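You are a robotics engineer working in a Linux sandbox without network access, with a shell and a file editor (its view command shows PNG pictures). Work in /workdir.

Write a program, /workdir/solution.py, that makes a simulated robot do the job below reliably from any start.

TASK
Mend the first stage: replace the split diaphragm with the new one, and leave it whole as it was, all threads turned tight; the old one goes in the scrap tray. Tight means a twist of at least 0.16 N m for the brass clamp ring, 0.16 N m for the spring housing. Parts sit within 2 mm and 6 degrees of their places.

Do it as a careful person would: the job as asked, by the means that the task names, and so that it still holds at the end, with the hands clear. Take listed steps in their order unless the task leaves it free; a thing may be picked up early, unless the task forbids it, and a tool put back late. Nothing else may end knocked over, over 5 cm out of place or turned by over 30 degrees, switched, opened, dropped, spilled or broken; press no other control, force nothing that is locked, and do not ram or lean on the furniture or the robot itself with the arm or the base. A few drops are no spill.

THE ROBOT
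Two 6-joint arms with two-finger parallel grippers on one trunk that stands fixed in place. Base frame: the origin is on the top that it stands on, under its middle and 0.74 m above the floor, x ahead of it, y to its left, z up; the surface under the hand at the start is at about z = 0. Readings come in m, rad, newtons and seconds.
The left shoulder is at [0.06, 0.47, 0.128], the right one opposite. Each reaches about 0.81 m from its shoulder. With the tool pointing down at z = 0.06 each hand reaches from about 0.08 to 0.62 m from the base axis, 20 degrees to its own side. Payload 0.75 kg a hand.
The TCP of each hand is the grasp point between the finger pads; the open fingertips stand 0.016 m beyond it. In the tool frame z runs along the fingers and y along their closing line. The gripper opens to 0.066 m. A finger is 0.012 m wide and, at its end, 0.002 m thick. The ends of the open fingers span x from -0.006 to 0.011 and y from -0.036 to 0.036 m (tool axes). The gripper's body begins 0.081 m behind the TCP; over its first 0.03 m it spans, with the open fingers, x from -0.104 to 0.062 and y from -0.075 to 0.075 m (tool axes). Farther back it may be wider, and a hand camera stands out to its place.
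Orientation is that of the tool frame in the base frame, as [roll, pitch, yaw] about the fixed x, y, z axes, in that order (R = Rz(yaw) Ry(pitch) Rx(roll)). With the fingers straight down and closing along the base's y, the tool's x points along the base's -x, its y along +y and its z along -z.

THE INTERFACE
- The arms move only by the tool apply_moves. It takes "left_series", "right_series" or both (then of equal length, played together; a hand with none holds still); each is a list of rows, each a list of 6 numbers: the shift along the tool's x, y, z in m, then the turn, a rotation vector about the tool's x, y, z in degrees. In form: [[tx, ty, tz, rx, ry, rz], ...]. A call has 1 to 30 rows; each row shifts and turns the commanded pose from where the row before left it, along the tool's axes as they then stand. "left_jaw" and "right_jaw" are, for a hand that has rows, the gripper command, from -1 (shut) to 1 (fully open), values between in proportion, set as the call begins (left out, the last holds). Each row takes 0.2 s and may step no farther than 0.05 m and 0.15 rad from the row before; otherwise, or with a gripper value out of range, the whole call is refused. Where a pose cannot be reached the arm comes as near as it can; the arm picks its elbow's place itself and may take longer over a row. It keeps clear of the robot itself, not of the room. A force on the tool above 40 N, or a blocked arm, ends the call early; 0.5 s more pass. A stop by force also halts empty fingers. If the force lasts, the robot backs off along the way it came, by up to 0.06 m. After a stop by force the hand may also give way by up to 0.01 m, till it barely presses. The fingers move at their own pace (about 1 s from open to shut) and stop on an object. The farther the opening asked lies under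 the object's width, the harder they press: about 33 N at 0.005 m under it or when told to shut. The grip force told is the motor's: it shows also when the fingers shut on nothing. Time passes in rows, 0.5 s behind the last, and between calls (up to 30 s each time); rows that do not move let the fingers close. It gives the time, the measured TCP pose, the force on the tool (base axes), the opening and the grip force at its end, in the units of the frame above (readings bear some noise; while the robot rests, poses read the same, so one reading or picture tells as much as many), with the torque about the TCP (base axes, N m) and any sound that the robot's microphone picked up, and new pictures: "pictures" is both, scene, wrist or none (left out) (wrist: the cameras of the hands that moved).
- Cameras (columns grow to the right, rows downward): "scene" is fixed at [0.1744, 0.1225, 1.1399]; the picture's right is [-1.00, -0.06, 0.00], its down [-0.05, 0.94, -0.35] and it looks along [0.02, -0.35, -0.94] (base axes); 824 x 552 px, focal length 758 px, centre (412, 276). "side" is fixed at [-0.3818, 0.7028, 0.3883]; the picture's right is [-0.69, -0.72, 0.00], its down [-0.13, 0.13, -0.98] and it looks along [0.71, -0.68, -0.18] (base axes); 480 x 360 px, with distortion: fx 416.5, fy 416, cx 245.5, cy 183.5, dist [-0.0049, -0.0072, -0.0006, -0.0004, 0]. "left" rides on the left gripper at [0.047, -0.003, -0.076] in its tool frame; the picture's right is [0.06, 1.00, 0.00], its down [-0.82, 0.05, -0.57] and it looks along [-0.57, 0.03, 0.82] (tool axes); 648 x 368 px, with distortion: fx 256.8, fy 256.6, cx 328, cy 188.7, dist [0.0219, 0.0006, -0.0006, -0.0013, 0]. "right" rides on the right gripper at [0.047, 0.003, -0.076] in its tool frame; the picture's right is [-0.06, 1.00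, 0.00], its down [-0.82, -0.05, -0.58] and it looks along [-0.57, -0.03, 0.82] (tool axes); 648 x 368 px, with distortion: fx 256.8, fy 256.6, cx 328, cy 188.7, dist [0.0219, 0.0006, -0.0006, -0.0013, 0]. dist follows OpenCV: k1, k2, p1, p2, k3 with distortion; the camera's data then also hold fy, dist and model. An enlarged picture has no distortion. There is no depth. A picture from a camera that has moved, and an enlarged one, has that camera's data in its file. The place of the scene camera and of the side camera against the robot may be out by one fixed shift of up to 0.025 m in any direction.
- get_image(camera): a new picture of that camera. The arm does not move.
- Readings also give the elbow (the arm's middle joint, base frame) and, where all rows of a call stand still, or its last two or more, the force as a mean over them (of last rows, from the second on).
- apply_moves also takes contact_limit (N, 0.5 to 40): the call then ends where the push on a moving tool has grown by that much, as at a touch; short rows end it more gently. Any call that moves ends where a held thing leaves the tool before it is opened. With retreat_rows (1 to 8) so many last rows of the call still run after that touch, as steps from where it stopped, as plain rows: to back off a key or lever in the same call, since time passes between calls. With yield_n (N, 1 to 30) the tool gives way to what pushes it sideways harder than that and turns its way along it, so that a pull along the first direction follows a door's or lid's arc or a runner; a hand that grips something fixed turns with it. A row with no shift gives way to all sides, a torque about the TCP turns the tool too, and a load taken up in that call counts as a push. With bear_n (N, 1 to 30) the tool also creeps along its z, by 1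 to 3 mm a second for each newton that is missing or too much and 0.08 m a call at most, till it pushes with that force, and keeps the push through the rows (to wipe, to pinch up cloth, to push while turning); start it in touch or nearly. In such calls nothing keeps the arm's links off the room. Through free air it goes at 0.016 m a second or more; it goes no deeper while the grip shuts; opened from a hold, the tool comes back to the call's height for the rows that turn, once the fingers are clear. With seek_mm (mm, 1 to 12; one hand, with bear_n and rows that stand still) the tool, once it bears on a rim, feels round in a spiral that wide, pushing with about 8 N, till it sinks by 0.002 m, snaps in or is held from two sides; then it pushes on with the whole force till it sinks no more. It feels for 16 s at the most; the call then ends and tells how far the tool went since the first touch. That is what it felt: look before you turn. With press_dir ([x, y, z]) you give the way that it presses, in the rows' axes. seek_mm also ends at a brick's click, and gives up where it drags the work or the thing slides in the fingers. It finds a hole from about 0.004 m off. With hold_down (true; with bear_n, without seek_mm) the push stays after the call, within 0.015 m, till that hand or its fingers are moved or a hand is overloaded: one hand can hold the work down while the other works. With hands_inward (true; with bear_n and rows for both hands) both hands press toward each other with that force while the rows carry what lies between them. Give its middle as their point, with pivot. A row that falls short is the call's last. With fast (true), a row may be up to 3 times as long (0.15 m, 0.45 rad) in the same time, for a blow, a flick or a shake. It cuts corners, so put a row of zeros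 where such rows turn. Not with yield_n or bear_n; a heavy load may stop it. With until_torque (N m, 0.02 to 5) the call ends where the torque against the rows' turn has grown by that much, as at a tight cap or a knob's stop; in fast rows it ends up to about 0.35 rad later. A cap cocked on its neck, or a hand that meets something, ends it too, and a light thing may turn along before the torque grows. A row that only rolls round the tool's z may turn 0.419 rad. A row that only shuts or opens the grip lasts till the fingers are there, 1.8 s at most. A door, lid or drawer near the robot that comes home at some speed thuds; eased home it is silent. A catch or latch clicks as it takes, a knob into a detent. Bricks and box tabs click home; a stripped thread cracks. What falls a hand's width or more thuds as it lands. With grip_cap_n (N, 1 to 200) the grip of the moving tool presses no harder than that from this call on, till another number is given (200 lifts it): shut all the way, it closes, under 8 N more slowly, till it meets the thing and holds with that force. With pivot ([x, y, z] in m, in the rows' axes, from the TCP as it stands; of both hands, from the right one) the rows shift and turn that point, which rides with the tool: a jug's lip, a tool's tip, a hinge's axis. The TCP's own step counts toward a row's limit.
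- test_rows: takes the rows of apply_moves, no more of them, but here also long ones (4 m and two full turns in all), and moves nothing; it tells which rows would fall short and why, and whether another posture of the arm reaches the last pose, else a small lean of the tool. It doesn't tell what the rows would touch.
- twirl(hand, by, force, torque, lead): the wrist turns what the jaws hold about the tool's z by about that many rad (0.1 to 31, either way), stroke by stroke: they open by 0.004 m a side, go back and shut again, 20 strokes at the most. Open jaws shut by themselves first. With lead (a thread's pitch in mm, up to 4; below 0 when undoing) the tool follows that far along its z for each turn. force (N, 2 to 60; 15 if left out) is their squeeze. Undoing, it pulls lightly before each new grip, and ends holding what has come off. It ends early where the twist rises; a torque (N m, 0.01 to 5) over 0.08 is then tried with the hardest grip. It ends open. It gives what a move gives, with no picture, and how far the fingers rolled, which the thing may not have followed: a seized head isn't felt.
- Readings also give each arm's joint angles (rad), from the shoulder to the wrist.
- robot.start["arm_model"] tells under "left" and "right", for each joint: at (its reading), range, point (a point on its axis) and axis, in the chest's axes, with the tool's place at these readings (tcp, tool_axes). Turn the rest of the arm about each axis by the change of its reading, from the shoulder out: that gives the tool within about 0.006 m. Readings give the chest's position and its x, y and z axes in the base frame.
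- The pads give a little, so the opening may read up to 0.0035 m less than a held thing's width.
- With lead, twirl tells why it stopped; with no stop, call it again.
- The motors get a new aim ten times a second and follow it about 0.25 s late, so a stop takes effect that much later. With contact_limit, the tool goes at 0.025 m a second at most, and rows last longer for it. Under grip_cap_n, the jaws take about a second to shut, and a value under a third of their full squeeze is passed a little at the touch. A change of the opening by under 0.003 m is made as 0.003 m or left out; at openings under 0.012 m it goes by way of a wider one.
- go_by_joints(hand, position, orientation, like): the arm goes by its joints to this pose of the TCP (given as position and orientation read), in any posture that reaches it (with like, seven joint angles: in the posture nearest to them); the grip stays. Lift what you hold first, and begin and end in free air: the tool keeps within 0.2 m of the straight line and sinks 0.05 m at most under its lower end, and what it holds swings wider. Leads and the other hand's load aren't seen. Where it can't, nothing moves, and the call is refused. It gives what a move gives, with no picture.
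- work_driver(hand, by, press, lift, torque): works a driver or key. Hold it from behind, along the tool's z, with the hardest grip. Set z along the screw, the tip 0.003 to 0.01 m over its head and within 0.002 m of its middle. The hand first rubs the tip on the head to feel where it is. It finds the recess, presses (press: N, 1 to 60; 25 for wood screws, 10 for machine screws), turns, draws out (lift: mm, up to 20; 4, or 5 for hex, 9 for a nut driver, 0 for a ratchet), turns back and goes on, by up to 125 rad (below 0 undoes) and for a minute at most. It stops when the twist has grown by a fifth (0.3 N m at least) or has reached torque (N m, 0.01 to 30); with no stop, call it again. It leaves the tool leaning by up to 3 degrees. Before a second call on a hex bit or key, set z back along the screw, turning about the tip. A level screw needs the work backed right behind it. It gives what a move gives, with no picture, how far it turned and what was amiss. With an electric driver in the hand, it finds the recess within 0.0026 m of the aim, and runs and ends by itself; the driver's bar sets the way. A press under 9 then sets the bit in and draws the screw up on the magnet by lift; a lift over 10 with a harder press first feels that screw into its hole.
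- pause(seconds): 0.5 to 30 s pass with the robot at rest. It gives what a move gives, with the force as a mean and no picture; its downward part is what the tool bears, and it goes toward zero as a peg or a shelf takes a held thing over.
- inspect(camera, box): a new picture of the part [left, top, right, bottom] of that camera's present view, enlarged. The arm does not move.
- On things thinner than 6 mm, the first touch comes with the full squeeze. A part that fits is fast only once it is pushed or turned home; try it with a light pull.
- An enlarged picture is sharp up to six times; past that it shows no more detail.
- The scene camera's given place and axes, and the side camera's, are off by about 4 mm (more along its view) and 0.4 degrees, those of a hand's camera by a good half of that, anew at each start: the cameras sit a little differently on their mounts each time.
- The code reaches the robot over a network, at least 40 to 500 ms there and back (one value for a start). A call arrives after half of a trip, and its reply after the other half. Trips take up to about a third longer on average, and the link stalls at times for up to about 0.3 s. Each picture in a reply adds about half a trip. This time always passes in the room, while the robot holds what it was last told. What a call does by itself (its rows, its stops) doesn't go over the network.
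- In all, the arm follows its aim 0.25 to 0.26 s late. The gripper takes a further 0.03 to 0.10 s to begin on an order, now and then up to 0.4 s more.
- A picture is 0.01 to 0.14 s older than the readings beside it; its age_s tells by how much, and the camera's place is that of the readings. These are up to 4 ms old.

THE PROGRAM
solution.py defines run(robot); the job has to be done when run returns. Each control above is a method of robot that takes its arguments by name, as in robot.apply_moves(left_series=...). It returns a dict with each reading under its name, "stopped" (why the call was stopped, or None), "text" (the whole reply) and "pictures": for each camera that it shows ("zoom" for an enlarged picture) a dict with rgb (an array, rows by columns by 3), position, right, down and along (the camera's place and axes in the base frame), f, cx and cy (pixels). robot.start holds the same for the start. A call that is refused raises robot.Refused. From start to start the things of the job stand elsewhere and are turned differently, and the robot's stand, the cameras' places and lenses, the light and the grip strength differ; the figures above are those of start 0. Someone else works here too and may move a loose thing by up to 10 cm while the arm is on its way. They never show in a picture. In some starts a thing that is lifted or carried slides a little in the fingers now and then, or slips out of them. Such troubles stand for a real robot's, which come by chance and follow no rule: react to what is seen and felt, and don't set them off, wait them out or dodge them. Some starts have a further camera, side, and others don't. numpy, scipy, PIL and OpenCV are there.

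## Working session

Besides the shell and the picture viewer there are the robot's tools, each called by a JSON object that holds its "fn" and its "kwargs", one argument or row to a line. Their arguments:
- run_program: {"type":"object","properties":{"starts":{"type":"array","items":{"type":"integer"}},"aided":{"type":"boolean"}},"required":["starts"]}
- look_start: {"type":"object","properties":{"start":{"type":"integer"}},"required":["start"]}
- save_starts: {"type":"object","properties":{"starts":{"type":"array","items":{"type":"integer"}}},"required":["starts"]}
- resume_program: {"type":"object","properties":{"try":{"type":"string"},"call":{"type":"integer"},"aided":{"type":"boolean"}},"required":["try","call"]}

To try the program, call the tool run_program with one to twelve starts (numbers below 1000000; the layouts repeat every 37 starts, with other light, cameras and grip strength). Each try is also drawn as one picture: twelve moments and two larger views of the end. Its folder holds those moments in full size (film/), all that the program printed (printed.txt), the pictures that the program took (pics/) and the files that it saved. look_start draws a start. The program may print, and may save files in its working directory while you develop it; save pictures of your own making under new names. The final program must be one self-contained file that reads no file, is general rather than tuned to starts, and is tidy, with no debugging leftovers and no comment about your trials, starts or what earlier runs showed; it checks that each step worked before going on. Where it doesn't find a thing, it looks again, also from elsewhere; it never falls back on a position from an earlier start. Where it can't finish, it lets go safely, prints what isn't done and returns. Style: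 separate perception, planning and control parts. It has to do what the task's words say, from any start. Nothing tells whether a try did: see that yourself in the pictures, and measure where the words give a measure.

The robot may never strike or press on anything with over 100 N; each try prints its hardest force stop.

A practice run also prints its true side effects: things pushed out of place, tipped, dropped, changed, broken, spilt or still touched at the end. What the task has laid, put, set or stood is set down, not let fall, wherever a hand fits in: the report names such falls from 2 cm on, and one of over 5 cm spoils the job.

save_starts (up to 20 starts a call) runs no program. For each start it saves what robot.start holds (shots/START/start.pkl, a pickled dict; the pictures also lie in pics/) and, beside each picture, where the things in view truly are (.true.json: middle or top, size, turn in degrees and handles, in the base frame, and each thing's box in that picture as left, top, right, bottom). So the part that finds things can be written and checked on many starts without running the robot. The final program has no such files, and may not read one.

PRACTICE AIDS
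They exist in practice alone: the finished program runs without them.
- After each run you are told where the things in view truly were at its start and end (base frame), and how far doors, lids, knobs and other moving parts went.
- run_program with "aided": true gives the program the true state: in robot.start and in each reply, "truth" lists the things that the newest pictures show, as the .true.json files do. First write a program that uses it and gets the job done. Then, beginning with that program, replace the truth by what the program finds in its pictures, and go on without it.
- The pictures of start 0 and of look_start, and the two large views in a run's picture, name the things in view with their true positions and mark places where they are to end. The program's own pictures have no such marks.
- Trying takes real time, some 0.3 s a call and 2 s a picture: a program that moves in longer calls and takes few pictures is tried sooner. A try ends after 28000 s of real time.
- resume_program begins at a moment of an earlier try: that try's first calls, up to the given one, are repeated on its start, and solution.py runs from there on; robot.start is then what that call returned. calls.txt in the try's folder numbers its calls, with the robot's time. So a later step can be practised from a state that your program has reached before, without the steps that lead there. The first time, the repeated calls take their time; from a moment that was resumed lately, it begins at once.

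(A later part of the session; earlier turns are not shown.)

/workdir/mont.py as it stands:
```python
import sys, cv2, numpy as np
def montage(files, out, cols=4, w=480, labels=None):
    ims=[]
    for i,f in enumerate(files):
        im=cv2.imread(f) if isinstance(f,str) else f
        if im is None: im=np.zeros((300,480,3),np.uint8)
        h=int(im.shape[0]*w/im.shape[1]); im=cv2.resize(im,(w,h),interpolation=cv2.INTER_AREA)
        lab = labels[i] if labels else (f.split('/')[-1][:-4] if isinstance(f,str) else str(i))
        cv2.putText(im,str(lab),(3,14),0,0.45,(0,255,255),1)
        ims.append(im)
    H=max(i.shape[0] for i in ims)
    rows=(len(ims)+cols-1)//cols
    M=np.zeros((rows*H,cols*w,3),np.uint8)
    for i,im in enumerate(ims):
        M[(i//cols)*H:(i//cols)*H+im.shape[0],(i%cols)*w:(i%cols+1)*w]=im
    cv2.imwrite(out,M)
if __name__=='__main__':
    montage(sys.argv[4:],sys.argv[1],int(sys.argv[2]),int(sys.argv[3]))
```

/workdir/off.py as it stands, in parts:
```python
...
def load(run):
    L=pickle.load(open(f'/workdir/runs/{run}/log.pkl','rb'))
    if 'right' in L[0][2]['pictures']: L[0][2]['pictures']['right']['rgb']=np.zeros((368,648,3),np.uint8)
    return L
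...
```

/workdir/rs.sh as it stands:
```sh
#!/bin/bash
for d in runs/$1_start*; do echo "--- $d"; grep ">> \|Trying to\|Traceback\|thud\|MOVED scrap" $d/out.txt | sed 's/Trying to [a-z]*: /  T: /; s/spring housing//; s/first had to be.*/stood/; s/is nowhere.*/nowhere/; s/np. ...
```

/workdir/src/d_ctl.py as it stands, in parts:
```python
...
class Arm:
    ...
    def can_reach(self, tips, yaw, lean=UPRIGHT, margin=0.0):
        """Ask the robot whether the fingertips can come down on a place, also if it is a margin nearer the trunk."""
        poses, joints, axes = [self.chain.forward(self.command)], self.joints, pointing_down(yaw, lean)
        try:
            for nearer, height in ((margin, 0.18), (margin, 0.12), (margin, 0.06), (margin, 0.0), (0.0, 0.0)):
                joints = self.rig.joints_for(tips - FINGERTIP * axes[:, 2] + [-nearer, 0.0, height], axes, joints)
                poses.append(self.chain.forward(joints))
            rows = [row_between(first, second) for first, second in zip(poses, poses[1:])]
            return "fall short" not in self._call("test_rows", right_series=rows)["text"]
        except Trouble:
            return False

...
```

{"fn": "run_program", "kwargs": {
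  "starts": [0,1,2,3,4,5,6,7,8,9],
  "aided": true
}}

```text
start 0: the program ran to its end; ended at 1333 s after 1176 calls; force stops 1, the hardest at 48 N; side effects: none; picture: runs/035_start0/film.png
truly, at the start (base frame, m): first stage body middle [0.273, -0.318, 0.045], turned -115.0 degrees; new diaphragm middle [0.281, -0.492, 0.023], turned -112.0 degrees; spring housing middle [0.273, -0.318, 0.108], turned -115.0 degrees; reducer scrap top [0.303, -0.118, 0.004], turned -102.0 degrees; orange towel middle [0.248, 0.31, 0.019], its own corners [[0.218, 0.262, 0.003], [0.162, 0.346, 0.003], [0.197, 0.359, 0.04], [0.371, 0.225, 0.003]], 36% lying open; first stage leaflet middle [0.485, -0.27, 0.133], turned -87.0 degrees; new part board middle [0.278, -0.49, 0.009], turned -112.0 degrees
truly, at the end (base frame, m): first stage body middle [0.273, -0.318, 0.045], turned -115.0 degrees; new diaphragm middle [0.281, -0.496, 0.023], turned -113.0 degrees; main spring middle [0.273, -0.318, 0.116], turned -115.0 degrees; red spring guide middle [0.273, -0.318, 0.131], turned -115.0 degrees; brass clamp ring middle [0.273, -0.318, 0.091], turned -115.0 degrees; spring housing middle [0.086, -0.079, 0.023], turned -128.0 degrees; reducer scrap top [0.31, -0.117, 0.004], turned -98.0 degrees; scrap tray middle [0.31, -0.117, 0.011], turned -98.0 degrees; first stage leaflet middle [0.485, -0.27, 0.133], turned -87.0 degrees; orange towel middle [0.248, 0.31, 0.019], its own corners [[0.218, 0.262, 0.003], [0.162, 0.346, 0.003], [0.197, 0.359, 0.04], [0.371, 0.225, 0.003]], 36% lying open; new part board middle [0.277, -0.495, 0.009], turned -113.0 degrees

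start 1: the program ran to its end; ended at 455 s after 373 calls; force stops 0; side effects: none; picture: runs/035_start1/film.png
truly, at the start (base frame, m): first stage body middle [0.291, -0.348, 0.045], turned -81.0 degrees; new diaphragm middle [0.314, -0.532, 0.023], turned -89.0 degrees; spring housing middle [0.291, -0.348, 0.108], turned -81.0 degrees; reducer scrap top [0.319, -0.114, 0.004], turned -79.0 degrees; first stage leaflet middle [0.508, -0.288, 0.133], turned -93.0 degrees; orange towel middle [0.247, 0.31, 0.019], its own corners [[0.218, 0.262, 0.003], [0.162, 0.346, 0.003], [0.197, 0.359, 0.04], [0.371, 0.226, 0.003]], 36% lying open; scrap tray middle [0.319, -0.114, 0.011], turned -79.0 degrees; new part board middle [0.31, -0.532, 0.009], turned -89.0 degrees
truly, at the end (base frame, m): first stage body middle [0.291, -0.348, 0.045], turned -81.0 degrees; new diaphragm middle [0.314, -0.532, 0.023], turned -89.0 degrees; main spring middle [0.291, -0.348, 0.116], turned -81.0 degrees; red spring guide middle [0.291, -0.348, 0.131], turned -81.0 degrees; brass clamp ring middle [0.291, -0.348, 0.091], turned -81.0 degrees; spring housing middle [0.189, -0.092, 0.036], turned -102.0 degrees; reducer scrap top [0.342, -0.116, 0.004], turned -72.0 degrees; scrap tray middle [0.342, -0.116, 0.011], turned -72.0 degrees; orange towel middle [0.247, 0.31, 0.019], its own corners [[0.218, 0.262, 0.003], [0.162, 0.346, 0.003], [0.197, 0.359, 0.04], [0.371, 0.226, 0.003]], 36% lying open; first stage leaflet middle [0.508, -0.288, 0.133], turned -93.0 degrees

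start 2: the program ran to its end; ended at 1770 s after 1357 calls; force stops 1, the hardest at 40 N; side effects: none; picture: runs/035_start2/film.png
truly, at the start (base frame, m): first stage body middle [0.275, -0.31, 0.045], turned -82.0 degrees; new diaphragm middle [0.299, -0.526, 0.023], turned -57.0 degrees; spring housing middle [0.275, -0.31, 0.108], turned -82.0 degrees; reducer scrap top [0.311, -0.133, 0.004], turned -91.0 degrees; orange towel middle [0.248, 0.31, 0.019], its own corners [[0.218, 0.262, 0.003], [0.162, 0.346, 0.003], [0.197, 0.359, 0.04], [0.371, 0.225, 0.003]], 36% lying open; first stage leaflet middle [0.505, -0.304, 0.133], turned -98.0 degrees; scrap tray middle [0.311, -0.133, 0.011], turned -91.0 degrees; new part board middle [0.296, -0.528, 0.009], turned -57.0 degrees
truly, at the end (base frame, m): first stage body middle [0.274, -0.31, 0.045], turned -81.0 degrees; new diaphragm middle [0.304, -0.53, 0.023], turned -60.0 degrees; white thrust ring middle [0.274, -0.31, 0.092], turned -81.0 degrees; main spring middle [0.274, -0.31, 0.116], turned -81.0 degrees; red spring guide middle [0.274, -0.31, 0.131], turned -81.0 degrees; brass clamp ring middle [0.274, -0.31, 0.091], turned -81.0 degrees; spring housing middle [0.165, -0.356, 0.023], turned -41.0 degrees; reducer scrap top [0.311, -0.133, 0.004], turned -91.0 degrees; first stage leaflet middle [0.505, -0.304, 0.133], turned -98.0 degrees; new part board middle [0.3, -0.532, 0.009], turned -60.0 degrees; orange towel middle [0.248, 0.31, 0.019], its own corners [[0.218, 0.262, 0.003], [0.162, 0.346, 0.003], [0.197, 0.359, 0.04], [0.371, 0.225, 0.003]], 36% lying open; scrap tray middle [0.311, -0.133, 0.011], turned -91.0 degrees

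start 3: the program ran to its end; ended at 561 s after 504 calls; force stops 0; side effects: none; picture: runs/035_start3/film.png
truly, at the start (base frame, m): first stage body middle [0.285, -0.335, 0.045], turned -83.0 degrees; new diaphragm middle [0.308, -0.487, 0.023], turned -81.0 degrees; spring housing middle [0.285, -0.335, 0.108], turned -83.0 degrees; reducer scrap top [0.309, -0.126, 0.004], turned -87.0 degrees; first stage leaflet middle [0.506, -0.318, 0.133], turned -85.0 degrees; orange towel middle [0.247, 0.31, 0.019], its own corners [[0.218, 0.262, 0.003], [0.162, 0.346, 0.003], [0.197, 0.359, 0.04], [0.371, 0.226, 0.003]], 36% lying open; new part board middle [0.304, -0.487, 0.009], turned -81.0 degrees; scrap tray middle [0.309, -0.126, 0.011], turned -87.0 degrees
truly, at the end (base frame, m): first stage body middle [0.285, -0.335, 0.045], turned -83.0 degrees; new diaphragm middle [0.308, -0.487, 0.023], turned -81.0 degrees; white thrust ring middle [0.285, -0.336, 0.092], turned -82.0 degrees; black spring pad middle [0.195, -0.178, 0.009], turned -89.0 degrees; main spring middle [0.145, -0.257, 0.014], turned -50.0 degrees; red spring guide middle [0.145, -0.257, 0.03], turned -49.0 degrees; brass clamp ring middle [0.285, -0.335, 0.091], turned -83.0 degrees; spring housing middle [0.215, -0.057, 0.036], turned -86.0 degrees; split diaphragm middle [0.285, -0.336, 0.091], turned -82.0 degrees; reducer scrap top [0.309, -0.126, 0.004], turned -87.0 degrees; scrap tray middle [0.309, -0.126, 0.011], turned -87.0 degrees; new part board middle [0.304, -0.487, 0.009], turned -81.0 degrees; first stage leaflet middle [0.506, -0.318, 0.133], turned -85.0 degrees; orange towel middle [0.247, 0.31, 0.019], its own corners [[0.218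, 0.262, 0.003], [0.162, 0.346, 0.003], [0.197, 0.359, 0.04], [0.371, 0.226, 0.003]], 36% lying open

start 4: the program ran to its end; ended at 505 s after 382 calls; force stops 0; side effects: none; picture: runs/035_start4/film.png
truly, at the start (base frame, m): first stage body middle [0.268, -0.306, 0.045], turned -88.0 degrees; new diaphragm middle [0.317, -0.534, 0.023], turned -112.0 degrees; spring housing middle [0.268, -0.306, 0.108], turned -88.0 degrees; reducer scrap top [0.315, -0.132, 0.004], turned -84.0 degrees; first stage leaflet middle [0.512, -0.342, 0.133], turned -83.0 degrees; orange towel middle [0.247, 0.31, 0.019], its own corners [[0.218, 0.262, 0.003], [0.162, 0.346, 0.003], [0.197, 0.359, 0.04], [0.371, 0.226, 0.003]], 36% lying open; new part board middle [0.313, -0.533, 0.009], turned -112.0 degrees; scrap tray middle [0.315, -0.132, 0.011], turned -84.0 degrees
truly, at the end (base frame, m): first stage body middle [0.268, -0.306, 0.045], turned -88.0 degrees; new diaphragm middle [0.317, -0.534, 0.023], turned -112.0 degrees; spring housing middle [0.272, -0.029, 0.036], turned 30.0 degrees; reducer scrap top [0.336, -0.147, 0.004], turned -91.0 degrees; scrap tray middle [0.336, -0.147, 0.011], turned -91.0 degrees; orange towel middle [0.247, 0.31, 0.019], its own corners [[0.218, 0.262, 0.003], [0.162, 0.346, 0.003], [0.197, 0.359, 0.04], [0.371, 0.226, 0.003]], 36% lying open; first stage leaflet middle [0.512, -0.342, 0.133], turned -83.0 degrees

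start 5: the program ran to its end; ended at 2215 s after 1482 calls; force stops 0; side effects: none; picture: runs/035_start5/film.png
truly, at the start (base frame, m): first stage body middle [0.283, -0.334, 0.045], turned -102.0 degrees; new diaphragm middle [0.271, -0.535, 0.023], turned -109.0 degrees; spring housing middle [0.283, -0.334, 0.108], turned -102.0 degrees; reducer scrap top [0.32, -0.135, 0.004], turned -82.0 degrees; first stage leaflet middle [0.493, -0.335, 0.133], turned -91.0 degrees; orange towel middle [0.247, 0.31, 0.019], its own corners [[0.218, 0.262, 0.003], [0.162, 0.346, 0.003], [0.197, 0.359, 0.04], [0.371, 0.226, 0.003]], 36% lying open; new part board middle [0.268, -0.534, 0.009], turned -109.0 degrees
truly, at the end (base frame, m): first stage body middle [0.283, -0.334, 0.045], turned -102.0 degrees; new diaphragm middle [0.273, -0.537, 0.023], turned -107.0 degrees; white thrust ring middle [0.283, -0.334, 0.092], turned -102.0 degrees; black spring pad middle [0.283, -0.334, 0.103], turned -102.0 degrees; main spring middle [0.283, -0.334, 0.116], turned -102.0 degrees; red spring guide middle [0.283, -0.334, 0.131], turned -102.0 degrees; brass clamp ring middle [0.283, -0.334, 0.091], turned -102.0 degrees; spring housing middle [0.137, -0.011, 0.036], turned 81.0 degrees; reducer scrap top [0.32, -0.135, 0.004], turned -82.0 degrees; scrap tray middle [0.32, -0.135, 0.011], turned -82.0 degrees; first stage leaflet middle [0.493, -0.335, 0.133], turned -91.0 degrees; orange towel middle [0.247, 0.31, 0.019], its own corners [[0.218, 0.262, 0.003], [0.162, 0.346, 0.003], [0.197, 0.359, 0.04], [0.371, 0.226, 0.003]], 36% lying open; new part board middle [0.269, -0.535, 0.009], turned -107.0 degrees

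start 6: the program ran to its end; ended at 479 s after 329 calls; force stops 0; side effects: none; picture: runs/035_start6/film.png
truly, at the start (base frame, m): first stage body middle [0.278, -0.3, 0.045], turned -110.0 degrees; new diaphragm middle [0.309, -0.493, 0.023], turned -101.0 degrees; spring housing middle [0.278, -0.3, 0.108], turned -110.0 degrees; reducer scrap top [0.303, -0.123, 0.004], turned -87.0 degrees; first stage leaflet middle [0.502, -0.268, 0.133], turned -95.0 degrees; orange towel middle [0.248, 0.31, 0.019], its own corners [[0.218, 0.262, 0.003], [0.162, 0.346, 0.003], [0.197, 0.359, 0.04], [0.371, 0.225, 0.003]], 36% lying open; new part board middle [0.305, -0.492, 0.009], turned -101.0 degrees; scrap tray middle [0.303, -0.123, 0.011], turned -87.0 degrees
truly, at the end (base frame, m): first stage body middle [0.277, -0.3, 0.045], turned -110.0 degrees; new diaphragm middle [0.309, -0.493, 0.023], turned -101.0 degrees; main spring middle [0.277, -0.3, 0.116], turned -110.0 degrees; red spring guide middle [0.277, -0.3, 0.131], turned -110.0 degrees; brass clamp ring middle [0.277, -0.3, 0.091], turned -110.0 degrees; spring housing middle [0.211, -0.037, 0.036], turned 161.0 degrees; reducer scrap top [0.327, -0.109, 0.004], turned -73.0 degrees; scrap tray middle [0.327, -0.109, 0.011], turned -73.0 degrees; orange towel middle [0.248, 0.31, 0.019], its own corners [[0.218, 0.262, 0.003], [0.162, 0.346, 0.003], [0.197, 0.359, 0.04], [0.371, 0.225, 0.003]], 36% lying open; first stage leaflet middle [0.502, -0.268, 0.133], turned -95.0 degrees

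start 7: the program ran to its end; ended at 1438 s after 1140 calls; force stops 0; side effects: none; picture: runs/035_start7/film.png
truly, at the start (base frame, m): first stage body middle [0.273, -0.298, 0.045], turned -99.0 degrees; new diaphragm middle [0.295, -0.514, 0.023], turned -59.0 degrees; spring housing middle [0.273, -0.298, 0.108], turned -99.0 degrees; reducer scrap top [0.31, -0.14, 0.004], turned -90.0 degrees; first stage leaflet middle [0.483, -0.297, 0.133], turned -95.0 degrees; scrap tray middle [0.31, -0.14, 0.011], turned -90.0 degrees; orange towel middle [0.248, 0.31, 0.019], its own corners [[0.218, 0.262, 0.003], [0.162, 0.346, 0.003], [0.197, 0.359, 0.04], [0.371, 0.225, 0.003]], 36% lying open; new part board middle [0.292, -0.516, 0.009], turned -59.0 degrees
truly, at the end (base frame, m): first stage body middle [0.272, -0.299, 0.045], turned -99.0 degrees; new diaphragm middle [0.295, -0.514, 0.023], turned -59.0 degrees; white thrust ring middle [0.272, -0.299, 0.092], turned -99.0 degrees; black spring pad middle [0.272, -0.299, 0.103], turned -99.0 degrees; main spring middle [0.272, -0.299, 0.116], turned -99.0 degrees; red spring guide middle [0.272, -0.299, 0.131], turned -99.0 degrees; brass clamp ring middle [0.272, -0.299, 0.091], turned -99.0 degrees; spring housing middle [0.257, -0.077, 0.036], turned 72.0 degrees; split diaphragm middle [0.272, -0.299, 0.091], turned -99.0 degrees; reducer scrap top [0.318, -0.145, 0.004], turned -95.0 degrees; first stage leaflet middle [0.483, -0.297, 0.133], turned -95.0 degrees; scrap tray middle [0.318, -0.145, 0.011], turned -95.0 degrees; orange towel middle [0.248, 0.31, 0.019], its own corners [[0.218, 0.262, 0.003], [0.162, 0.346, 0.003], [0.197, 0.359, 0.04], [0.371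, 0.225, 0.003]], 36% lying open; new part board middle [0.292, -0.516, 0.009], turned -59.0 degrees

start 8: the program ran to its end; ended at 798 s after 623 calls; force stops 3, the hardest at 46 N; side effects: none; picture: runs/035_start8/film.png
truly, at the start (base frame, m): first stage body middle [0.273, -0.301, 0.045], turned -79.0 degrees; new diaphragm middle [0.278, -0.485, 0.023], turned -119.0 degrees; spring housing middle [0.273, -0.301, 0.108], turned -79.0 degrees; reducer scrap top [0.308, -0.132, 0.004], turned -97.0 degrees; first stage leaflet middle [0.495, -0.293, 0.133], turned -85.0 degrees; new part board middle [0.275, -0.483, 0.009], turned -119.0 degrees; orange towel middle [0.247, 0.31, 0.019], its own corners [[0.218, 0.262, 0.003], [0.162, 0.346, 0.003], [0.197, 0.359, 0.04], [0.371, 0.226, 0.003]], 36% lying open; scrap tray middle [0.308, -0.132, 0.011], turned -97.0 degrees
truly, at the end (base frame, m): first stage body middle [0.273, -0.301, 0.045], turned -79.0 degrees; new diaphragm middle [0.277, -0.49, 0.023], turned -119.0 degrees; white thrust ring middle [0.273, -0.301, 0.092], turned -79.0 degrees; black spring pad middle [0.273, -0.301, 0.103], turned -79.0 degrees; main spring middle [0.273, -0.301, 0.116], turned -79.0 degrees; red spring guide middle [0.273, -0.301, 0.131], turned -79.0 degrees; brass clamp ring middle [0.273, -0.301, 0.091], turned -79.0 degrees; spring housing middle [0.266, -0.066, 0.036], turned 25.0 degrees; reducer scrap top [0.325, -0.165, 0.004], turned -97.0 degrees; new part board middle [0.274, -0.489, 0.009], turned -119.0 degrees; first stage leaflet middle [0.495, -0.293, 0.133], turned -85.0 degrees; orange towel middle [0.247, 0.31, 0.019], its own corners [[0.218, 0.262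, 0.003], [0.162, 0.346, 0.003], [0.197, 0.359, 0.04], [0.371, 0.226, 0.003]], 36% lying open; scrap tray middle [0.325, -0.165, 0.011], turned -97.0 degrees; teal swim shirt middle [0.287, -0.829, 0.032], its own corners (two of the hem, then the upper outer ends) [[0.366, -0.824, 0.001], [0.294, -0.833, 0.001], [0.238, -0.731, 0.001], [0.342, -0.906, 0.001]], the middle of its top edge [0.203, -0.807, 0.005], 21% lying open

start 9: the program ran to its end; ended at 627 s after 610 calls; force stops 0; side effects: none; picture: runs/035_start9/film.png
truly, at the start (base frame, m): first stage body middle [0.283, -0.315, 0.045], turned -127.0 degrees; new diaphragm middle [0.312, -0.487, 0.023], turned -98.0 degrees; spring housing middle [0.283, -0.315, 0.108], turned -127.0 degrees; reducer scrap top [0.332, -0.103, 0.004], turned -80.0 degrees; first stage leaflet middle [0.503, -0.316, 0.133], turned -91.0 degrees; new part board middle [0.308, -0.487, 0.009], turned -98.0 degrees; orange towel middle [0.248, 0.31, 0.019], its own corners [[0.218, 0.262, 0.003], [0.162, 0.346, 0.003], [0.197, 0.359, 0.04], [0.371, 0.225, 0.003]], 36% lying open; scrap tray middle [0.332, -0.103, 0.011], turned -80.0 degrees
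truly, at the end (base frame, m): first stage body middle [0.283, -0.315, 0.045], turned -127.0 degrees; new diaphragm middle [0.312, -0.487, 0.023], turned -98.0 degrees; white thrust ring middle [0.282, -0.315, 0.092], turned -127.0 degrees; black spring pad middle [0.194, -0.153, 0.009], turned -60.0 degrees; main spring middle [0.136, -0.254, 0.014], turned -89.0 degrees; red spring guide middle [0.136, -0.255, 0.03], turned -89.0 degrees; brass clamp ring middle [0.283, -0.315, 0.091], turned -127.0 degrees; spring housing middle [0.232, -0.039, 0.036], turned -158.0 degrees; split diaphragm middle [0.282, -0.315, 0.091], turned -127.0 degrees; reducer scrap top [0.332, -0.103, 0.004], turned -80.0 degrees; scrap tray middle [0.332, -0.103, 0.011], turned -80.0 degrees; orange towel middle [0.248, 0.31, 0.019], its own corners [[0.218, 0.262, 0.003], [0.162, 0.346, 0.003], [0.197, 0.359, 0.04], [0.371, 0.225, 0.003]], 36% lying open; first stage leaflet middle [0.503, -0.316, 0.133], turned -91.0 degrees; new part board middle [0.308, -0.487, 0.009], turned -98.0 degrees
```

```bash
cd /workdir; ./rs.sh 035 | cut -c1-115; for s in 0 2 8; do grep -B3 -m1 "force above\|above 40\|STOP.*force\|stopped.*force" runs/035_start$s/out.txt | cut -c1-260; done
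```

```text
--- runs/035_start0
  1 !! #85 MOVED scrap tray [0.303, -0.118, 0.011] -102.0 -> [0.31, -0.117, 0.011] -98.0
  1   T: the fingers did not close on it as they should.
  1   T: it nowhere
  1   T: the arm stopped: stopped in row 3 (right hand): the force on the tool passed its limit at 48 N (the readin
  1   T: the fingers did not close on it as they should.
  2   T: it nowhere
  1 >> topple  89 ([0.086, -0.079, 0.023], 105) -> False 1085 ([0.086, -0.079, 0.023], 105)
--- runs/035_start1
  1 !! #77 MOVED scrap tray [0.319, -0.114, 0.011] -79.0 -> [0.342, -0.116, 0.011] -72.0
  1 >> hang [ 213. -164.   69.] [-14.  -4.] 29.4 ([0.208, -0.168, 0.047], 16)
  1 >> put ([0.187, -0.099, 0.036], 0)
  1   T: it stood
  1 >> topple  81 ([0.218, -0.183, 0.023], 105) -> True 64 ([0.19, -0.089, 0.036], 0)
  1   T: it slipped out of the fingers.
  1 >> topple  164 ([0.136, -0.225, 0.023], 105) -> True 57 ([0.19, -0.091, 0.036], 0)
  1 >> hang [ 165. -211.   73.] [14. -0.] 28.9 ([0.157, -0.208, 0.041], 1)
  1 >> put ([0.181, -0.113, 0.036], 0)
  1   T: it stood
  1 >> hang [ 132. -130.   24.] [-13.   7.] 48.3 ([0.122, -0.124, 0.044], 1)
  1 >> put ([0.189, -0.092, 0.036], 0)
  1   T: it stood
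  1 >> topple  241 ([0.157, -0.178, 0.023], 105) -> True 130 ([0.189, -0.092, 0.036], 0)
--- runs/035_start2
  2   T: it nowhere
  1   T: the arm stopped: stopped in row 3 (right hand): the force on the tool passed its limit at 40 N (the readin
  1   T: it nowhere
  1   T: the fingers did not close on it as they should.
  1   T: it nowhere
  1 >> topple  80 ([0.165, -0.356, 0.023], 105) -> False 1275 ([0.165, -0.356, 0.023], 105)
--- runs/035_start3
  1 >> shove [ 0.126 -0.013  0.   ] ((0.227), (0.7, 0.0)) ((-0.003), (0.7, 0.0))
  1 >> hang [127. -14.  22.] [-10.  39.] 47.9 ([0.119, -0.012, 0.042], 1)
  1 >> put ([0.197, -0.101, 0.023], 105)
  1   T: it stood
  1 >> hang [ 195. -128.   70.] [13. -5.] 29.1 ([0.189, -0.124, 0.04], 4)
  1 >> put ([0.209, -0.069, 0.036], 0)
  1   T: it stood
  1 >> shoved  99 ([0.119, -0.012, 0.036], 0) -> True 135 ([0.215, -0.057, 0.036], 0)
  1 >> shove [ 0.081 -0.293  0.   ] ((0.854), (0.45, 0.0)) ((1.154), (0.45, 0.0))
  1 >> hang [  82. -294.   18.] [-20.  17.] 17.6 ([0.076, -0.292, 0.027], 1)
  1 >> put ([0.147, -0.252, 0.014], 0)
  1   T: it stood
  1 >> shoved spring with its guide 289 ([0.075, -0.292, 0.014], 0) -> True 71 ([0.145, -0.257, 0.014], 0)
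  1 >> shove [ 0.103 -0.177  0.   ] ((0.826), (0.25, 0.0)) ((0.517), (0.25, 0.0))
  1 >> hang [ 100. -173.   25.] [13.  6.] 8.4 ([0.094, -0.172, 0.021], 0)
  1 >> put ([0.191, -0.183, 0.009], 0)
  1   T: it stood
  1 >> shoved spring pad 424 ([0.096, -0.174, 0.009], 0) -> True 78 ([0.195, -0.178, 0.009], 0)
--- runs/035_start4
  1 !! #80 MOVED scrap tray [0.315, -0.132, 0.011] -84.0 -> [0.336, -0.147, 0.011] -91.0
  1 >> hang [183. -22.  69.] [14.  2.] 29.2 ([0.172, 0.0, 0.044], 30)
  1 >> put ([0.272, -0.012, 0.036], 0)
  1   T: it stood
  1 >> topple  84 ([0.17, 0.012, 0.023], 105) -> True 85 ([0.273, -0.028, 0.036], 0)
  1   T: the arm stopped: stopped in row 1 (right hand): the held thing left the tool; the commanded pose is now th
  1 >> hang [ 226. -220.   29.] [-15.  -0.] 47.9 ([0.223, -0.209, 0.048], 1)
  1 >> put ([0.273, -0.029, 0.036], 0)
  1   T: it stood
  1 >> topple  187 ([0.219, -0.211, 0.023], 105) -> True 112 ([0.273, -0.025, 0.036], 0)
  1 >> hang [ 227. -148.   67.] [-13.  -6.] 29.2 ([0.234, -0.154, 0.043], 35)
  1 >> put ([0.279, -0.055, 0.036], 0)
  1   T: it stood
  1 >> topple  317 ([0.238, -0.166, 0.023], 105) -> True 63 ([0.272, -0.029, 0.036], 0)
--- runs/035_start5
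  1 >> shove [ 0.146 -0.013  0.   ] ((0.186), (0.45, 0.0)) ((2.170), (0.45, 0.0))
  1   T: the fingers did not close on it as they should.
  1   T: it nowhere
  1   T: the fingers did not close on it as they should.
  3   T: it nowhere
  1 >> shoved  97 ([0.137, -0.011, 0.036], 0) -> False 1383 ([0.137, -0.011, 0.036], 0)
--- runs/035_start6
  1 !! #79 MOVED scrap tray [0.303, -0.123, 0.011] -87.0 -> [0.308, -0.123, 0.011] -85.0
  1 !! #80 MOVED scrap tray [0.308, -0.123, 0.011] -85.0 -> [0.327, -0.109, 0.011] -73.0
  1 >> hang [ 239. -162.   70.] [-11. -10.] 29.0 ([0.247, -0.171, 0.042], 18)
  1 >> put ([0.208, -0.044, 0.036], 0)
  1   T: it stood
  1 >> topple  83 ([0.264, -0.182, 0.023], 105) -> True 67 ([0.212, -0.037, 0.036], 0)
  1 >> hang [ 157. -185.   73.] [-14.   5.] 29.0 ([0.157, -0.192, 0.043], 11)
  1 >> put ([0.212, -0.04, 0.036], 0)
  1   T: it stood
  1 >> topple  169 ([0.15, -0.216, 0.023], 105) -> True 61 ([0.212, -0.038, 0.036], 0)
  1 >> hang [229. -36.  69.] [ 7. 13.] 29.0 ([0.219, -0.029, 0.044], 30)
  1 >> put ([0.217, -0.025, 0.036], 0)
  1   T: it stood
  1 >> topple  253 ([0.208, -0.022, 0.023], 105) -> True 74 ([0.211, -0.037, 0.036], 0)
--- runs/035_start7
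  1 !! #85 MOVED scrap tray [0.31, -0.14, 0.011] -90.0 -> [0.318, -0.145, 0.011] -95.0
  6   T: it nowhere
  1 >> topple  89 ([0.257, -0.077, 0.036], 180) -> False 1049 ([0.257, -0.077, 0.036], 180)
--- runs/035_start8
  1   T: it slipped out of the fingers.
  1 >> topple  85 ([0.191, -0.172, 0.023], 105) -> True 48 ([0.262, -0.037, 0.036], 0)
  1 !! #148 MOVED scrap tray [0.308, -0.132, 0.011] -97.0 -> [0.312, -0.149, 0.011] -90.0
  1 >> hang [172.  -4.  69.] [ 8. 19.] 29.0 ([0.142, 0.016, 0.044], 33)
  1 >> put ([0.265, -0.017, 0.036], 0)
  1   T: it stood
  1 >> topple  152 ([0.146, 0.031, 0.023], 105) -> True 71 ([0.265, -0.037, 0.036], 0)
  1 !! #237 MOVED scrap tray [0.312, -0.149, 0.011] -90.0 -> [0.327, -0.155, 0.011] -101.0
  1   T: the arm stopped: stopped in row 3 (right hand): the force on the tool passed its limit at 44 N (the readin
  1 !! #268 MOVED scrap tray [0.327, -0.151, 0.011] -102.0 -> [0.328, -0.157, 0.011] -102.0
  1 !! #270 MOVED scrap tray [0.328, -0.157, 0.011] -102.0 -> [0.325, -0.161, 0.011] -101.0
  1 !! #282 MOVED scrap tray [0.325, -0.161, 0.011] -101.0 -> [0.325, -0.158, 0.013] -101.0
  1 !! #284 MOVED scrap tray [0.325, -0.158, 0.011] -101.0 -> [0.326, -0.156, 0.015] -101.0
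  1 !! #285 MOVED scrap tray [0.326, -0.156, 0.015] -101.0 -> [0.326, -0.156, 0.012] -100.0
  1   T: the arm stopped: stopped in row 3 (right hand): the force on the tool passed its limit at 41 N (the readin
  1 !! #288 MOVED scrap tray [0.327, -0.155, 0.011] -100.0 -> [0.328, -0.161, 0.011] -100.0
  1 !! #290 MOVED scrap tray [0.328, -0.161, 0.011] -100.0 -> [0.325, -0.165, 0.011] -97.0
  1 >> hang [305. -81.  73.] [  4. -14.] 28.8 ([0.283, -0.072, 0.038], 4)
  1 >> put ([0.266, -0.066, 0.036], 0)
  1   T: it stood
  2   T: the fingers did not close on it as they should.
  1   T: the arm stopped: stopped in row 3 (right hand): the force on the tool passed its limit at 46 N (the readin
  1 >> topple  241 ([0.313, -0.061, 0.023], 105) -> False 380 ([0.266, -0.066, 0.036], 0)
--- runs/035_start9
  1 >> shove [ 0.142 -0.03   0.   ] ((0.187), (0.45, 0.0)) ((0.239), (0.45, 0.0))
  1 >> hang [140. -32.  22.] [-6. 26.] 47.7 ([0.121, -0.026, 0.041], 1)
  1 >> put ([0.232, -0.037, 0.036], 0)
  1   T: it stood
  1 >> shoved  99 ([0.123, -0.024, 0.036], 0) -> True 221 ([0.232, -0.039, 0.036], 0)
  1 >> shove [ 0.112 -0.159  0.   ] ((0.805), (0.25, 0.0)) ((1.156), (0.25, 0.0))
  1 >> hang [ 112. -162.   16.] [-11.  10.] 17.7 ([0.095, -0.156, 0.025], 0)
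  1 >> put ([0.137, -0.25, 0.014], 0)
  1   T: it stood
  1 >> shoved spring with its guide 387 ([0.096, -0.156, 0.014], 0) -> True 78 ([0.136, -0.254, 0.014], 0)
  1 >> shove [ 0.124 -0.168  0.   ] ((1.061), (0.25, 0.0)) ((0.514), (0.25, 0.0))
  1 >> hang [ 124. -168.   23.] [-13.   7.] 8.7 ([0.108, -0.163, 0.021], 0)
  1 >> put ([0.195, -0.149, 0.009], 0)
  1   T: it stood
  1 >> shoved spring pad 534 ([0.107, -0.163, 0.009], 0) -> True 74 ([0.194, -0.153, 0.009], 0)
#588 grip.approach.step t=658 tips=[ 255.  -475.9   15.5] tilt=[13.2 -5.2] j6=-0.14 F=[2, 0, 5] Tz=0.07 w=43.8 
#589 grip.approach.step t=659 tips=[ 256.4 -475.7   13.8] tilt=[13.1 -5.6] j6=-0.14 F=[-2, -3, 13] Tz=0.12 w=43.8 
#590 grip.approach.step t=660 tips=[ 256.9 -475.8   13.4] tilt=[13.  -5.8] j6=-0.14 F=[-1, -4, 32] Tz=0.03 w=43.2 
#591 grip.approach.step t=661 tips=[ 257.4 -475.7   14. ] tilt=[13.3 -6.3] j6=-0.16 F=[-2, 1, 8] Tz=-0.04 w=43.2 stops so far: 1, the hardest at 48 N | stopped in row 3 (right hand): the force on the tool passed its limit at 48 N (the readings are from after t
#731 grip.approach.step t=948 tips=[ 261.2 -540.7   15.3] tilt=[19.8 -4.1] j6=-1.37 F=[0, 1, 10] Tz=0.08 w=44.5 
#732 grip.approach.step t=949 tips=[ 262.6 -541.4   14.8] tilt=[19.6 -4.7] j6=-1.38 F=[-3, 0, 23] Tz=-0.02 w=43.9 
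#733 grip.approach.step t=951 tips=[ 263.2 -541.7   14.4] tilt=[19.8 -5.2] j6=-1.40 F=[-4, 2, 31] Tz=0.06 w=43.3 
#734 grip.approach.step t=952 tips=[ 263.2 -541.7   14.7] tilt=[20.  -5.6] j6=-1.42 F=[-4, 1, 11] Tz=-0.08 w=44.1 stops so far: 1, the hardest at 40 N | stopped in row 3 (right hand): the force on the tool passed its limit at 40 N (the readings are from after 
#263 grip.approach.step t=368 tips=[306.1 -79.5  23. ] tilt=[  5.5 -14.8] j6=0.88 F=[2, 2, 21] Tz=-0.06 w=45.6 
#264 grip.approach.step t=370 tips=[306.1 -78.8  23.3] tilt=[  6.6 -15.4] j6=0.89 F=[3, 4, 28] Tz=-0.08 w=45.6 
#265 grip.approach.step t=372 tips=[306.1 -78.1  23.5] tilt=[  7.9 -16. ] j6=0.89 F=[2, 4, 38] Tz=-0.13 w=45.6 
#266 grip.approach.step t=373 tips=[306.2 -78.2  24.4] tilt=[  8.3 -16.2] j6=0.89 F=[-2, -4, 2] Tz=0.04 w=45.1 stops so far: 1, the hardest at 44 N | stopped in row 3 (right hand): the force on the tool passed its limit at 44 N (the readings are from after the
```

```bash
cd /workdir && awk '/>> hang \[305/{f=1} f' runs/035_start8/out.txt | grep -v "press.step\|approach.step\|relax\|\.lift" | awk '/>> put/{f=1} f' | awk '/fit_best/{match($0,/share=[0-9.]+/); s=substr($0,RSTART+6,4); if(s<0.38) next} {print}' | cut -c1-132 | head -40; python3 - <<'E'
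exec(open('/workdir/off.py').read())
P=[]
for run in glob.glob('/workdir/runs/030_*')+glob.glob('/workdir/runs/028_*'):
    L=pickle.load(open(run+'/log.pkl','rb'))
    P+=[l[2]['right_contact_force'][2] for l in L if l[0]=='apply_moves' and 'approach' in l[2].get('by','')]
print(len(P),np.percentile(P,[1,50,99,99.9,100]))
E
```

```text
>> put ([0.266, -0.066, 0.036], 0)
Trying to topple: it first had to be stood where the upright hand can take it.
== mark 328 trouble stage 1
#333 hover.go_over.travel t=460 tips=[280.7 -47.6  86. ] tilt=[ 0.2 -0.4] j6=-0.53 F=[1, 1, 4] Tz=0.04 w=65.8 stops so far: 2, the h
  #334 fit pick.locate.sight spring housi d=[-4.5 -2.4  1. ] at [275.5 -52.4   1. ] tilt=[0.2 0.1] share=0.06 | spring [266, -66, 0]
#335 look_round.go_over.travel t=462 tips=[279.  -48.8 159.7] tilt=[-0.3  0.6] j6=-0.54 F=[-1, 1, -5] Tz=-0.06 w=65.8 stops so far: 
#336 look_round.go_over.travel t=465 tips=[270.4 -99.6 245.8] tilt=[0.4 3.7] j6=1.00 F=[1, 2, -3] Tz=-0.11 w=65.8 stops so far: 2, t
  #337 outline [] | scrap [325, -165, 0] y-97 t0 ; first [273, -301, 0] y-79 t0 ; spring [266, -66, 0] y25 t0
  #337 standing [[298.0, -128.0, 4.0], [328.0, 76.0, 0.0], [270.0, -88.0, 0.0]]
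  #338 fit locate.search.sight spring housi d=[ 4.4 -2.8  0. ] at [ 302.4 -130.8    4. ] tilt=[ 0.  -0.1] share=0.13 | spring [266, 
  #339 fit locate.search.sight spring housi d=[-0.5  3.5 -0. ] at [327.5  79.5  -0. ] tilt=[ 0. -0.] share=0.10 | spring [266, -66, 
  #340 fit locate.search.sight spring housi d=[0.1 0.5 0.3] at [270.1 -87.5   0.3] tilt=[-0.1 -0.1] share=0.19 | spring [266, -66, 0
#341 look_round.go_over.travel t=470 tips=[ 273.9 -100.9  245.4] tilt=[  0.1 -15.4] j6=1.10 F=[6, 12, 6] Tz=0.0 w=65.8 stops so far:
  #342 outline [[0.437, -0.122, 3.0]] | scrap [325, -165, 0] y-97 t0 ; first [273, -301, 0] y-79 t0 ; spring [266, -66, 0] y25 t0
  #343 standing [[398.0, -150.0, 0.0], [342.0, -134.0, 4.0], [298.0, -130.0, 4.0]]
  #344 fit locate.search.sight spring housi d=[ 1.2  1.2 -0.3] at [ 399.2 -148.8   -0.3] tilt=[0.2 0.5] share=0.22 | spring [266, -6
  #345 fit locate.search.sight spring housi d=[ 0.  -3.5  0.1] at [ 342.  -137.5    4.1] tilt=[ 0.2 -0.3] share=0.15 | spring [266, 
  #346 fit locate.search.sight spring housi d=[-0.2 -0.6 -0.1] at [ 297.8 -130.6    3.9] tilt=[-0.1  0. ] share=0.12 | spring [266, 
#347 look_round.go_over.travel t=475 tips=[ 268.5 -100.7  245.9] tilt=[0.2 3.6] j6=0.99 F=[-8, -10, -7] Tz=-0.08 w=65.8 stops so far
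  #348 outline [] | scrap [325, -165, 0] y-97 t0 ; first [273, -301, 0] y-79 t0 ; spring [266, -66, 0] y25 t0
  #348 standing [[272.0, 168.0, 0.0], [306.0, 126.0, 0.0], [260.0, 144.0, 0.0]]
  #349 fit locate.search.sight spring housi d=[-0.  -0.4  0.1] at [272.  167.6   0.1] tilt=[ 0.1 -0.5] share=0.13 | spring [266, -66
  #350 fit locate.search.sight spring housi d=[ 2.2  0.2 -0.1] at [308.2 126.2  -0.1] tilt=[0.3 0.1] share=0.09 | spring [266, -66, 
  #351 fit locate.search.sight spring housi d=[-4.4  3.6  0.2] at [255.6 147.6   0.2] tilt=[0.2 0. ] share=0.12 | spring [266, -66, 
#352 look_round.go_over.travel t=480 tips=[ 265.2 -100.4  244.8] tilt=[-0.2 24.9] j6=0.98 F=[-10, -11, -8] Tz=-0.12 w=65.8 stops so 
  #353 outline [] | scrap [325, -165, 0] y-97 t0 ; first [273, -301, 0] y-79 t0 ; spring [266, -66, 0] y25 t0
  #353 standing [[240.0, -2.0, 0.0]]
  #354 fit locate.search.sight spring housi d=[ 6.5 -5.9 -0. ] at [246.5  -7.9  -0. ] tilt=[-0.  0.] share=0.02 | spring [266, -66, 
#355 look_round.go_over.travel t=484 tips=[ 260.2 -100.4  246.8] tilt=[ 0.1 30.6] j6=1.00 F=[-10, -11, -7] Tz=-0.16 w=65.8 stops so 
  #356 outline [] | scrap [325, -165, 0] y-97 t0 ; first [273, -301, 0] y-79 t0 ; spring [266, -66, 0] y25 t0
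  #356 standing [[102.0, -42.0, 0.0], [242.0, -2.0, 0.0], [102.0, -8.0, 0.0]]
  #357 fit locate.search.sight spring housi d=[2.7 4.1 0.2] at [104.7 -37.9   0.2] tilt=[ 0.1 -0. ] share=0.10 | spring [266, -66, 0
  #358 fit locate.search.sight spring housi d=[-2.6  1.4  0. ] at [239.4  -0.6   0. ] tilt=[0. 0.] share=0.00 | spring [266, -66, 0]
  #359 fit locate.search.sight spring housi d=[ 2.5 -6.  -0.1] at [104.5 -14.   -0.1] tilt=[ 0.1 -0. ] share=0.15 | spring [266, -66
#360 look_round.go_over.travel t=489 tips=[273.2 -98.9 243.4] tilt=[ -0.  -15.4] j6=1.11 F=[5, 11, 6] Tz=0.02 w=65.8 stops so far: 2
  #361 outline [] | scrap [325, -165, 0] y-97 t0 ; first [273, -301, 0] y-79 t0 ; spring [266, -66, 0] y25 t0
  #361 standing [[306.0, 122.0, 0.0], [336.0, 174.0, 0.0], [342.0, 160.0, 0.0]]
  #362 fit locate.search.sight spring housi d=[-3.4  1.4  0.4] at [302.6 123.4   0.4] tilt=[-0.4 -0.4] share=0.08 | spring [266, -66
  #363 fit locate.search.sight spring housi d=[-1.   4.8  0.3] at [335.  178.8   0.3] tilt=[ 0.2 -0.4] share=0.18 | spring [266, -66
  #364 fit locate.search.sight spring housi d=[ 0.8 -4.3 -0. ] at [342.8 155.7  -0. ] tilt=[ 0. -0.] share=0.18 | spring [266, -66, 
2018 [-4.966  3.6    6.8   13.898 17.6  ]
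```

```bash
cd /workdir && awk '/again/{f=1} f' runs/035_start2/out.txt | awk '/Trying/{exit} {print}' | awk '/fit_best/{match($0,/share=[0-9.]+/); s=substr($0,RSTART+6,4); if(s<0.38) next} /search.sight/{next} /standing/{next} {print}' | cut -c1-128 | head -24; python3 - <<'E'
exec(open('/workdir/off.py').read())
L=load('035_start2')
c=0
for i in range(80,330):
    if L[i][0]=='test_rows' and c<6: c+=1; print(i,L[i][2]['text'][:230].replace('\n',' | '))
E
```

```text
== mark 80 again stage 1
#82 hover.go_over.travel t=136 tips=[ 139.5 -206.2   81.1] tilt=[-0.8  0. ] j6=0.09 F=[0, 1, 6] Tz=-0.03 w=65.9 
  #83 fit pick.locate.sight spring housi d=[-0.1 -4.2  0. ] at [ 140.4 -209.5    0. ] tilt=[-0. -0.] share=0.00 | spring [165, -
#84 look_round.go_over.travel t=138 tips=[ 141.3 -206.7  162.5] tilt=[-0.2  0. ] j6=0.08 F=[-1, 1, -6] Tz=0.03 w=65.9 
#85 look_round.go_over.travel t=141 tips=[ 260.6 -204.   248.8] tilt=[ 0.5 30.4] j6=0.89 F=[-8, -7, -6] Tz=-0.15 w=65.9 
  #86 outline [[0.167, -0.353, 3.36]] | scrap [311, -133, 0] y-91 t0 ; first [274, -310, 0] y-81 t0 ; spring [165, -356, -18] y-
#91 look_round.go_over.travel t=147 tips=[ 262.3 -204.5  245.9] tilt=[-0.  30.6] j6=0.90 F=[1, 1, 4] Tz=0.07 w=65.9 
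  #92 outline [[0.167, -0.353, 3.3]] | scrap [311, -133, 0] y-91 t0 ; first [274, -310, 0] y-81 t0 ; spring [165, -356, -18] y-4
#97 look_round.go_over.travel t=154 tips=[ 266.7 -204.5  241.9] tilt=[-0.3  9.8] j6=0.93 F=[8, 8, 6] Tz=0.08 w=65.9 
  #98 outline [[0.238, -0.278, 4.68]] | scrap [311, -133, 0] y-91 t0 ; first [274, -310, 0] y-81 t0 ; spring [165, -356, -18] y-
#103 look_round.go_over.travel t=161 tips=[262.9 -99.4 247.2] tilt=[ 0.1 30.4] j6=1.13 F=[-9, -13, -8] Tz=-0.12 w=65.9 
  #104 outline [] | scrap [311, -133, 0] y-91 t0 ; first [274, -310, 0] y-81 t0 ; spring [165, -356, -18] y-41 t105
#106 look_round.go_over.travel t=166 tips=[ 258.2 -375.1  245.8] tilt=[ 0.4 30.6] j6=0.42 F=[9, 4, 3] Tz=-0.07 w=65.9 
  #107 outline [[0.17, -0.361, 0.6], [0.233, -0.31, 4.86]] | scrap [311, -133, 0] y-91 t0 ; first [274, -310, 0] y-81 t0 ; sprin
  #108 fit locate.search.fit_best spring housi d=[0.3 4.8 0.3] at [ 193.6 -340.    16.8] tilt=[-59.4  82.8] share=0.42 | spring 
  #108 fit locate.search.fit_best spring housi d=[1.  1.9 1.4] at [ 193.1 -341.2   17.9] tilt=[-67.6  80.9] share=0.62 | spring 
  #108 fit locate.search.fit_best spring housi d=[-7.  -5.2  0.1] at [ 183.8 -346.9   16.6] tilt=[-74.3  75.9] share=0.55 | spri
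  #108 fit locate.search.fit_best spring housi d=[-2.4 -6.   0.1] at [ 187.1 -346.2   16.6] tilt=[-74.   73.9] share=0.54 | spri
#113 look_round.go_over.travel t=175 tips=[263.  -99.7 245.1] tilt=[-0.4 30.2] j6=1.14 F=[-10, -13, -7] Tz=-0.11 w=65.9 
  #114 outline [] | scrap [311, -133, 0] y-91 t0 ; first [274, -310, 0] y-81 t0 ; spring [165, -356, -18] y-41 t105
#116 look_round.go_over.travel t=180 tips=[ 258.  -374.7  245.8] tilt=[ 0.6 30.6] j6=0.42 F=[9, 3, 3] Tz=-0.03 w=65.9 
  #117 outline [[0.17, -0.361, 0.6], [0.236, -0.31, 4.86]] | scrap [311, -133, 0] y-91 t0 ; first [274, -310, 0] y-81 t0 ; sprin
  #118 fit locate.search.fit_best spring housi d=[3.5 1.8 0.4] at [ 196.3 -342.9   16.9] tilt=[-61.4  82.2] share=0.51 | spring 
  #118 fit locate.search.fit_best spring housi d=[1.9 2.2 1.2] at [ 193.5 -341.    17.7] tilt=[-67.4  80.6] share=0.62 | spring 
81 every row is in reach
193 every row is in reach
205 every row is in reach
258 every row is in reach
321 every row is in reach
325 every row is in reach
```

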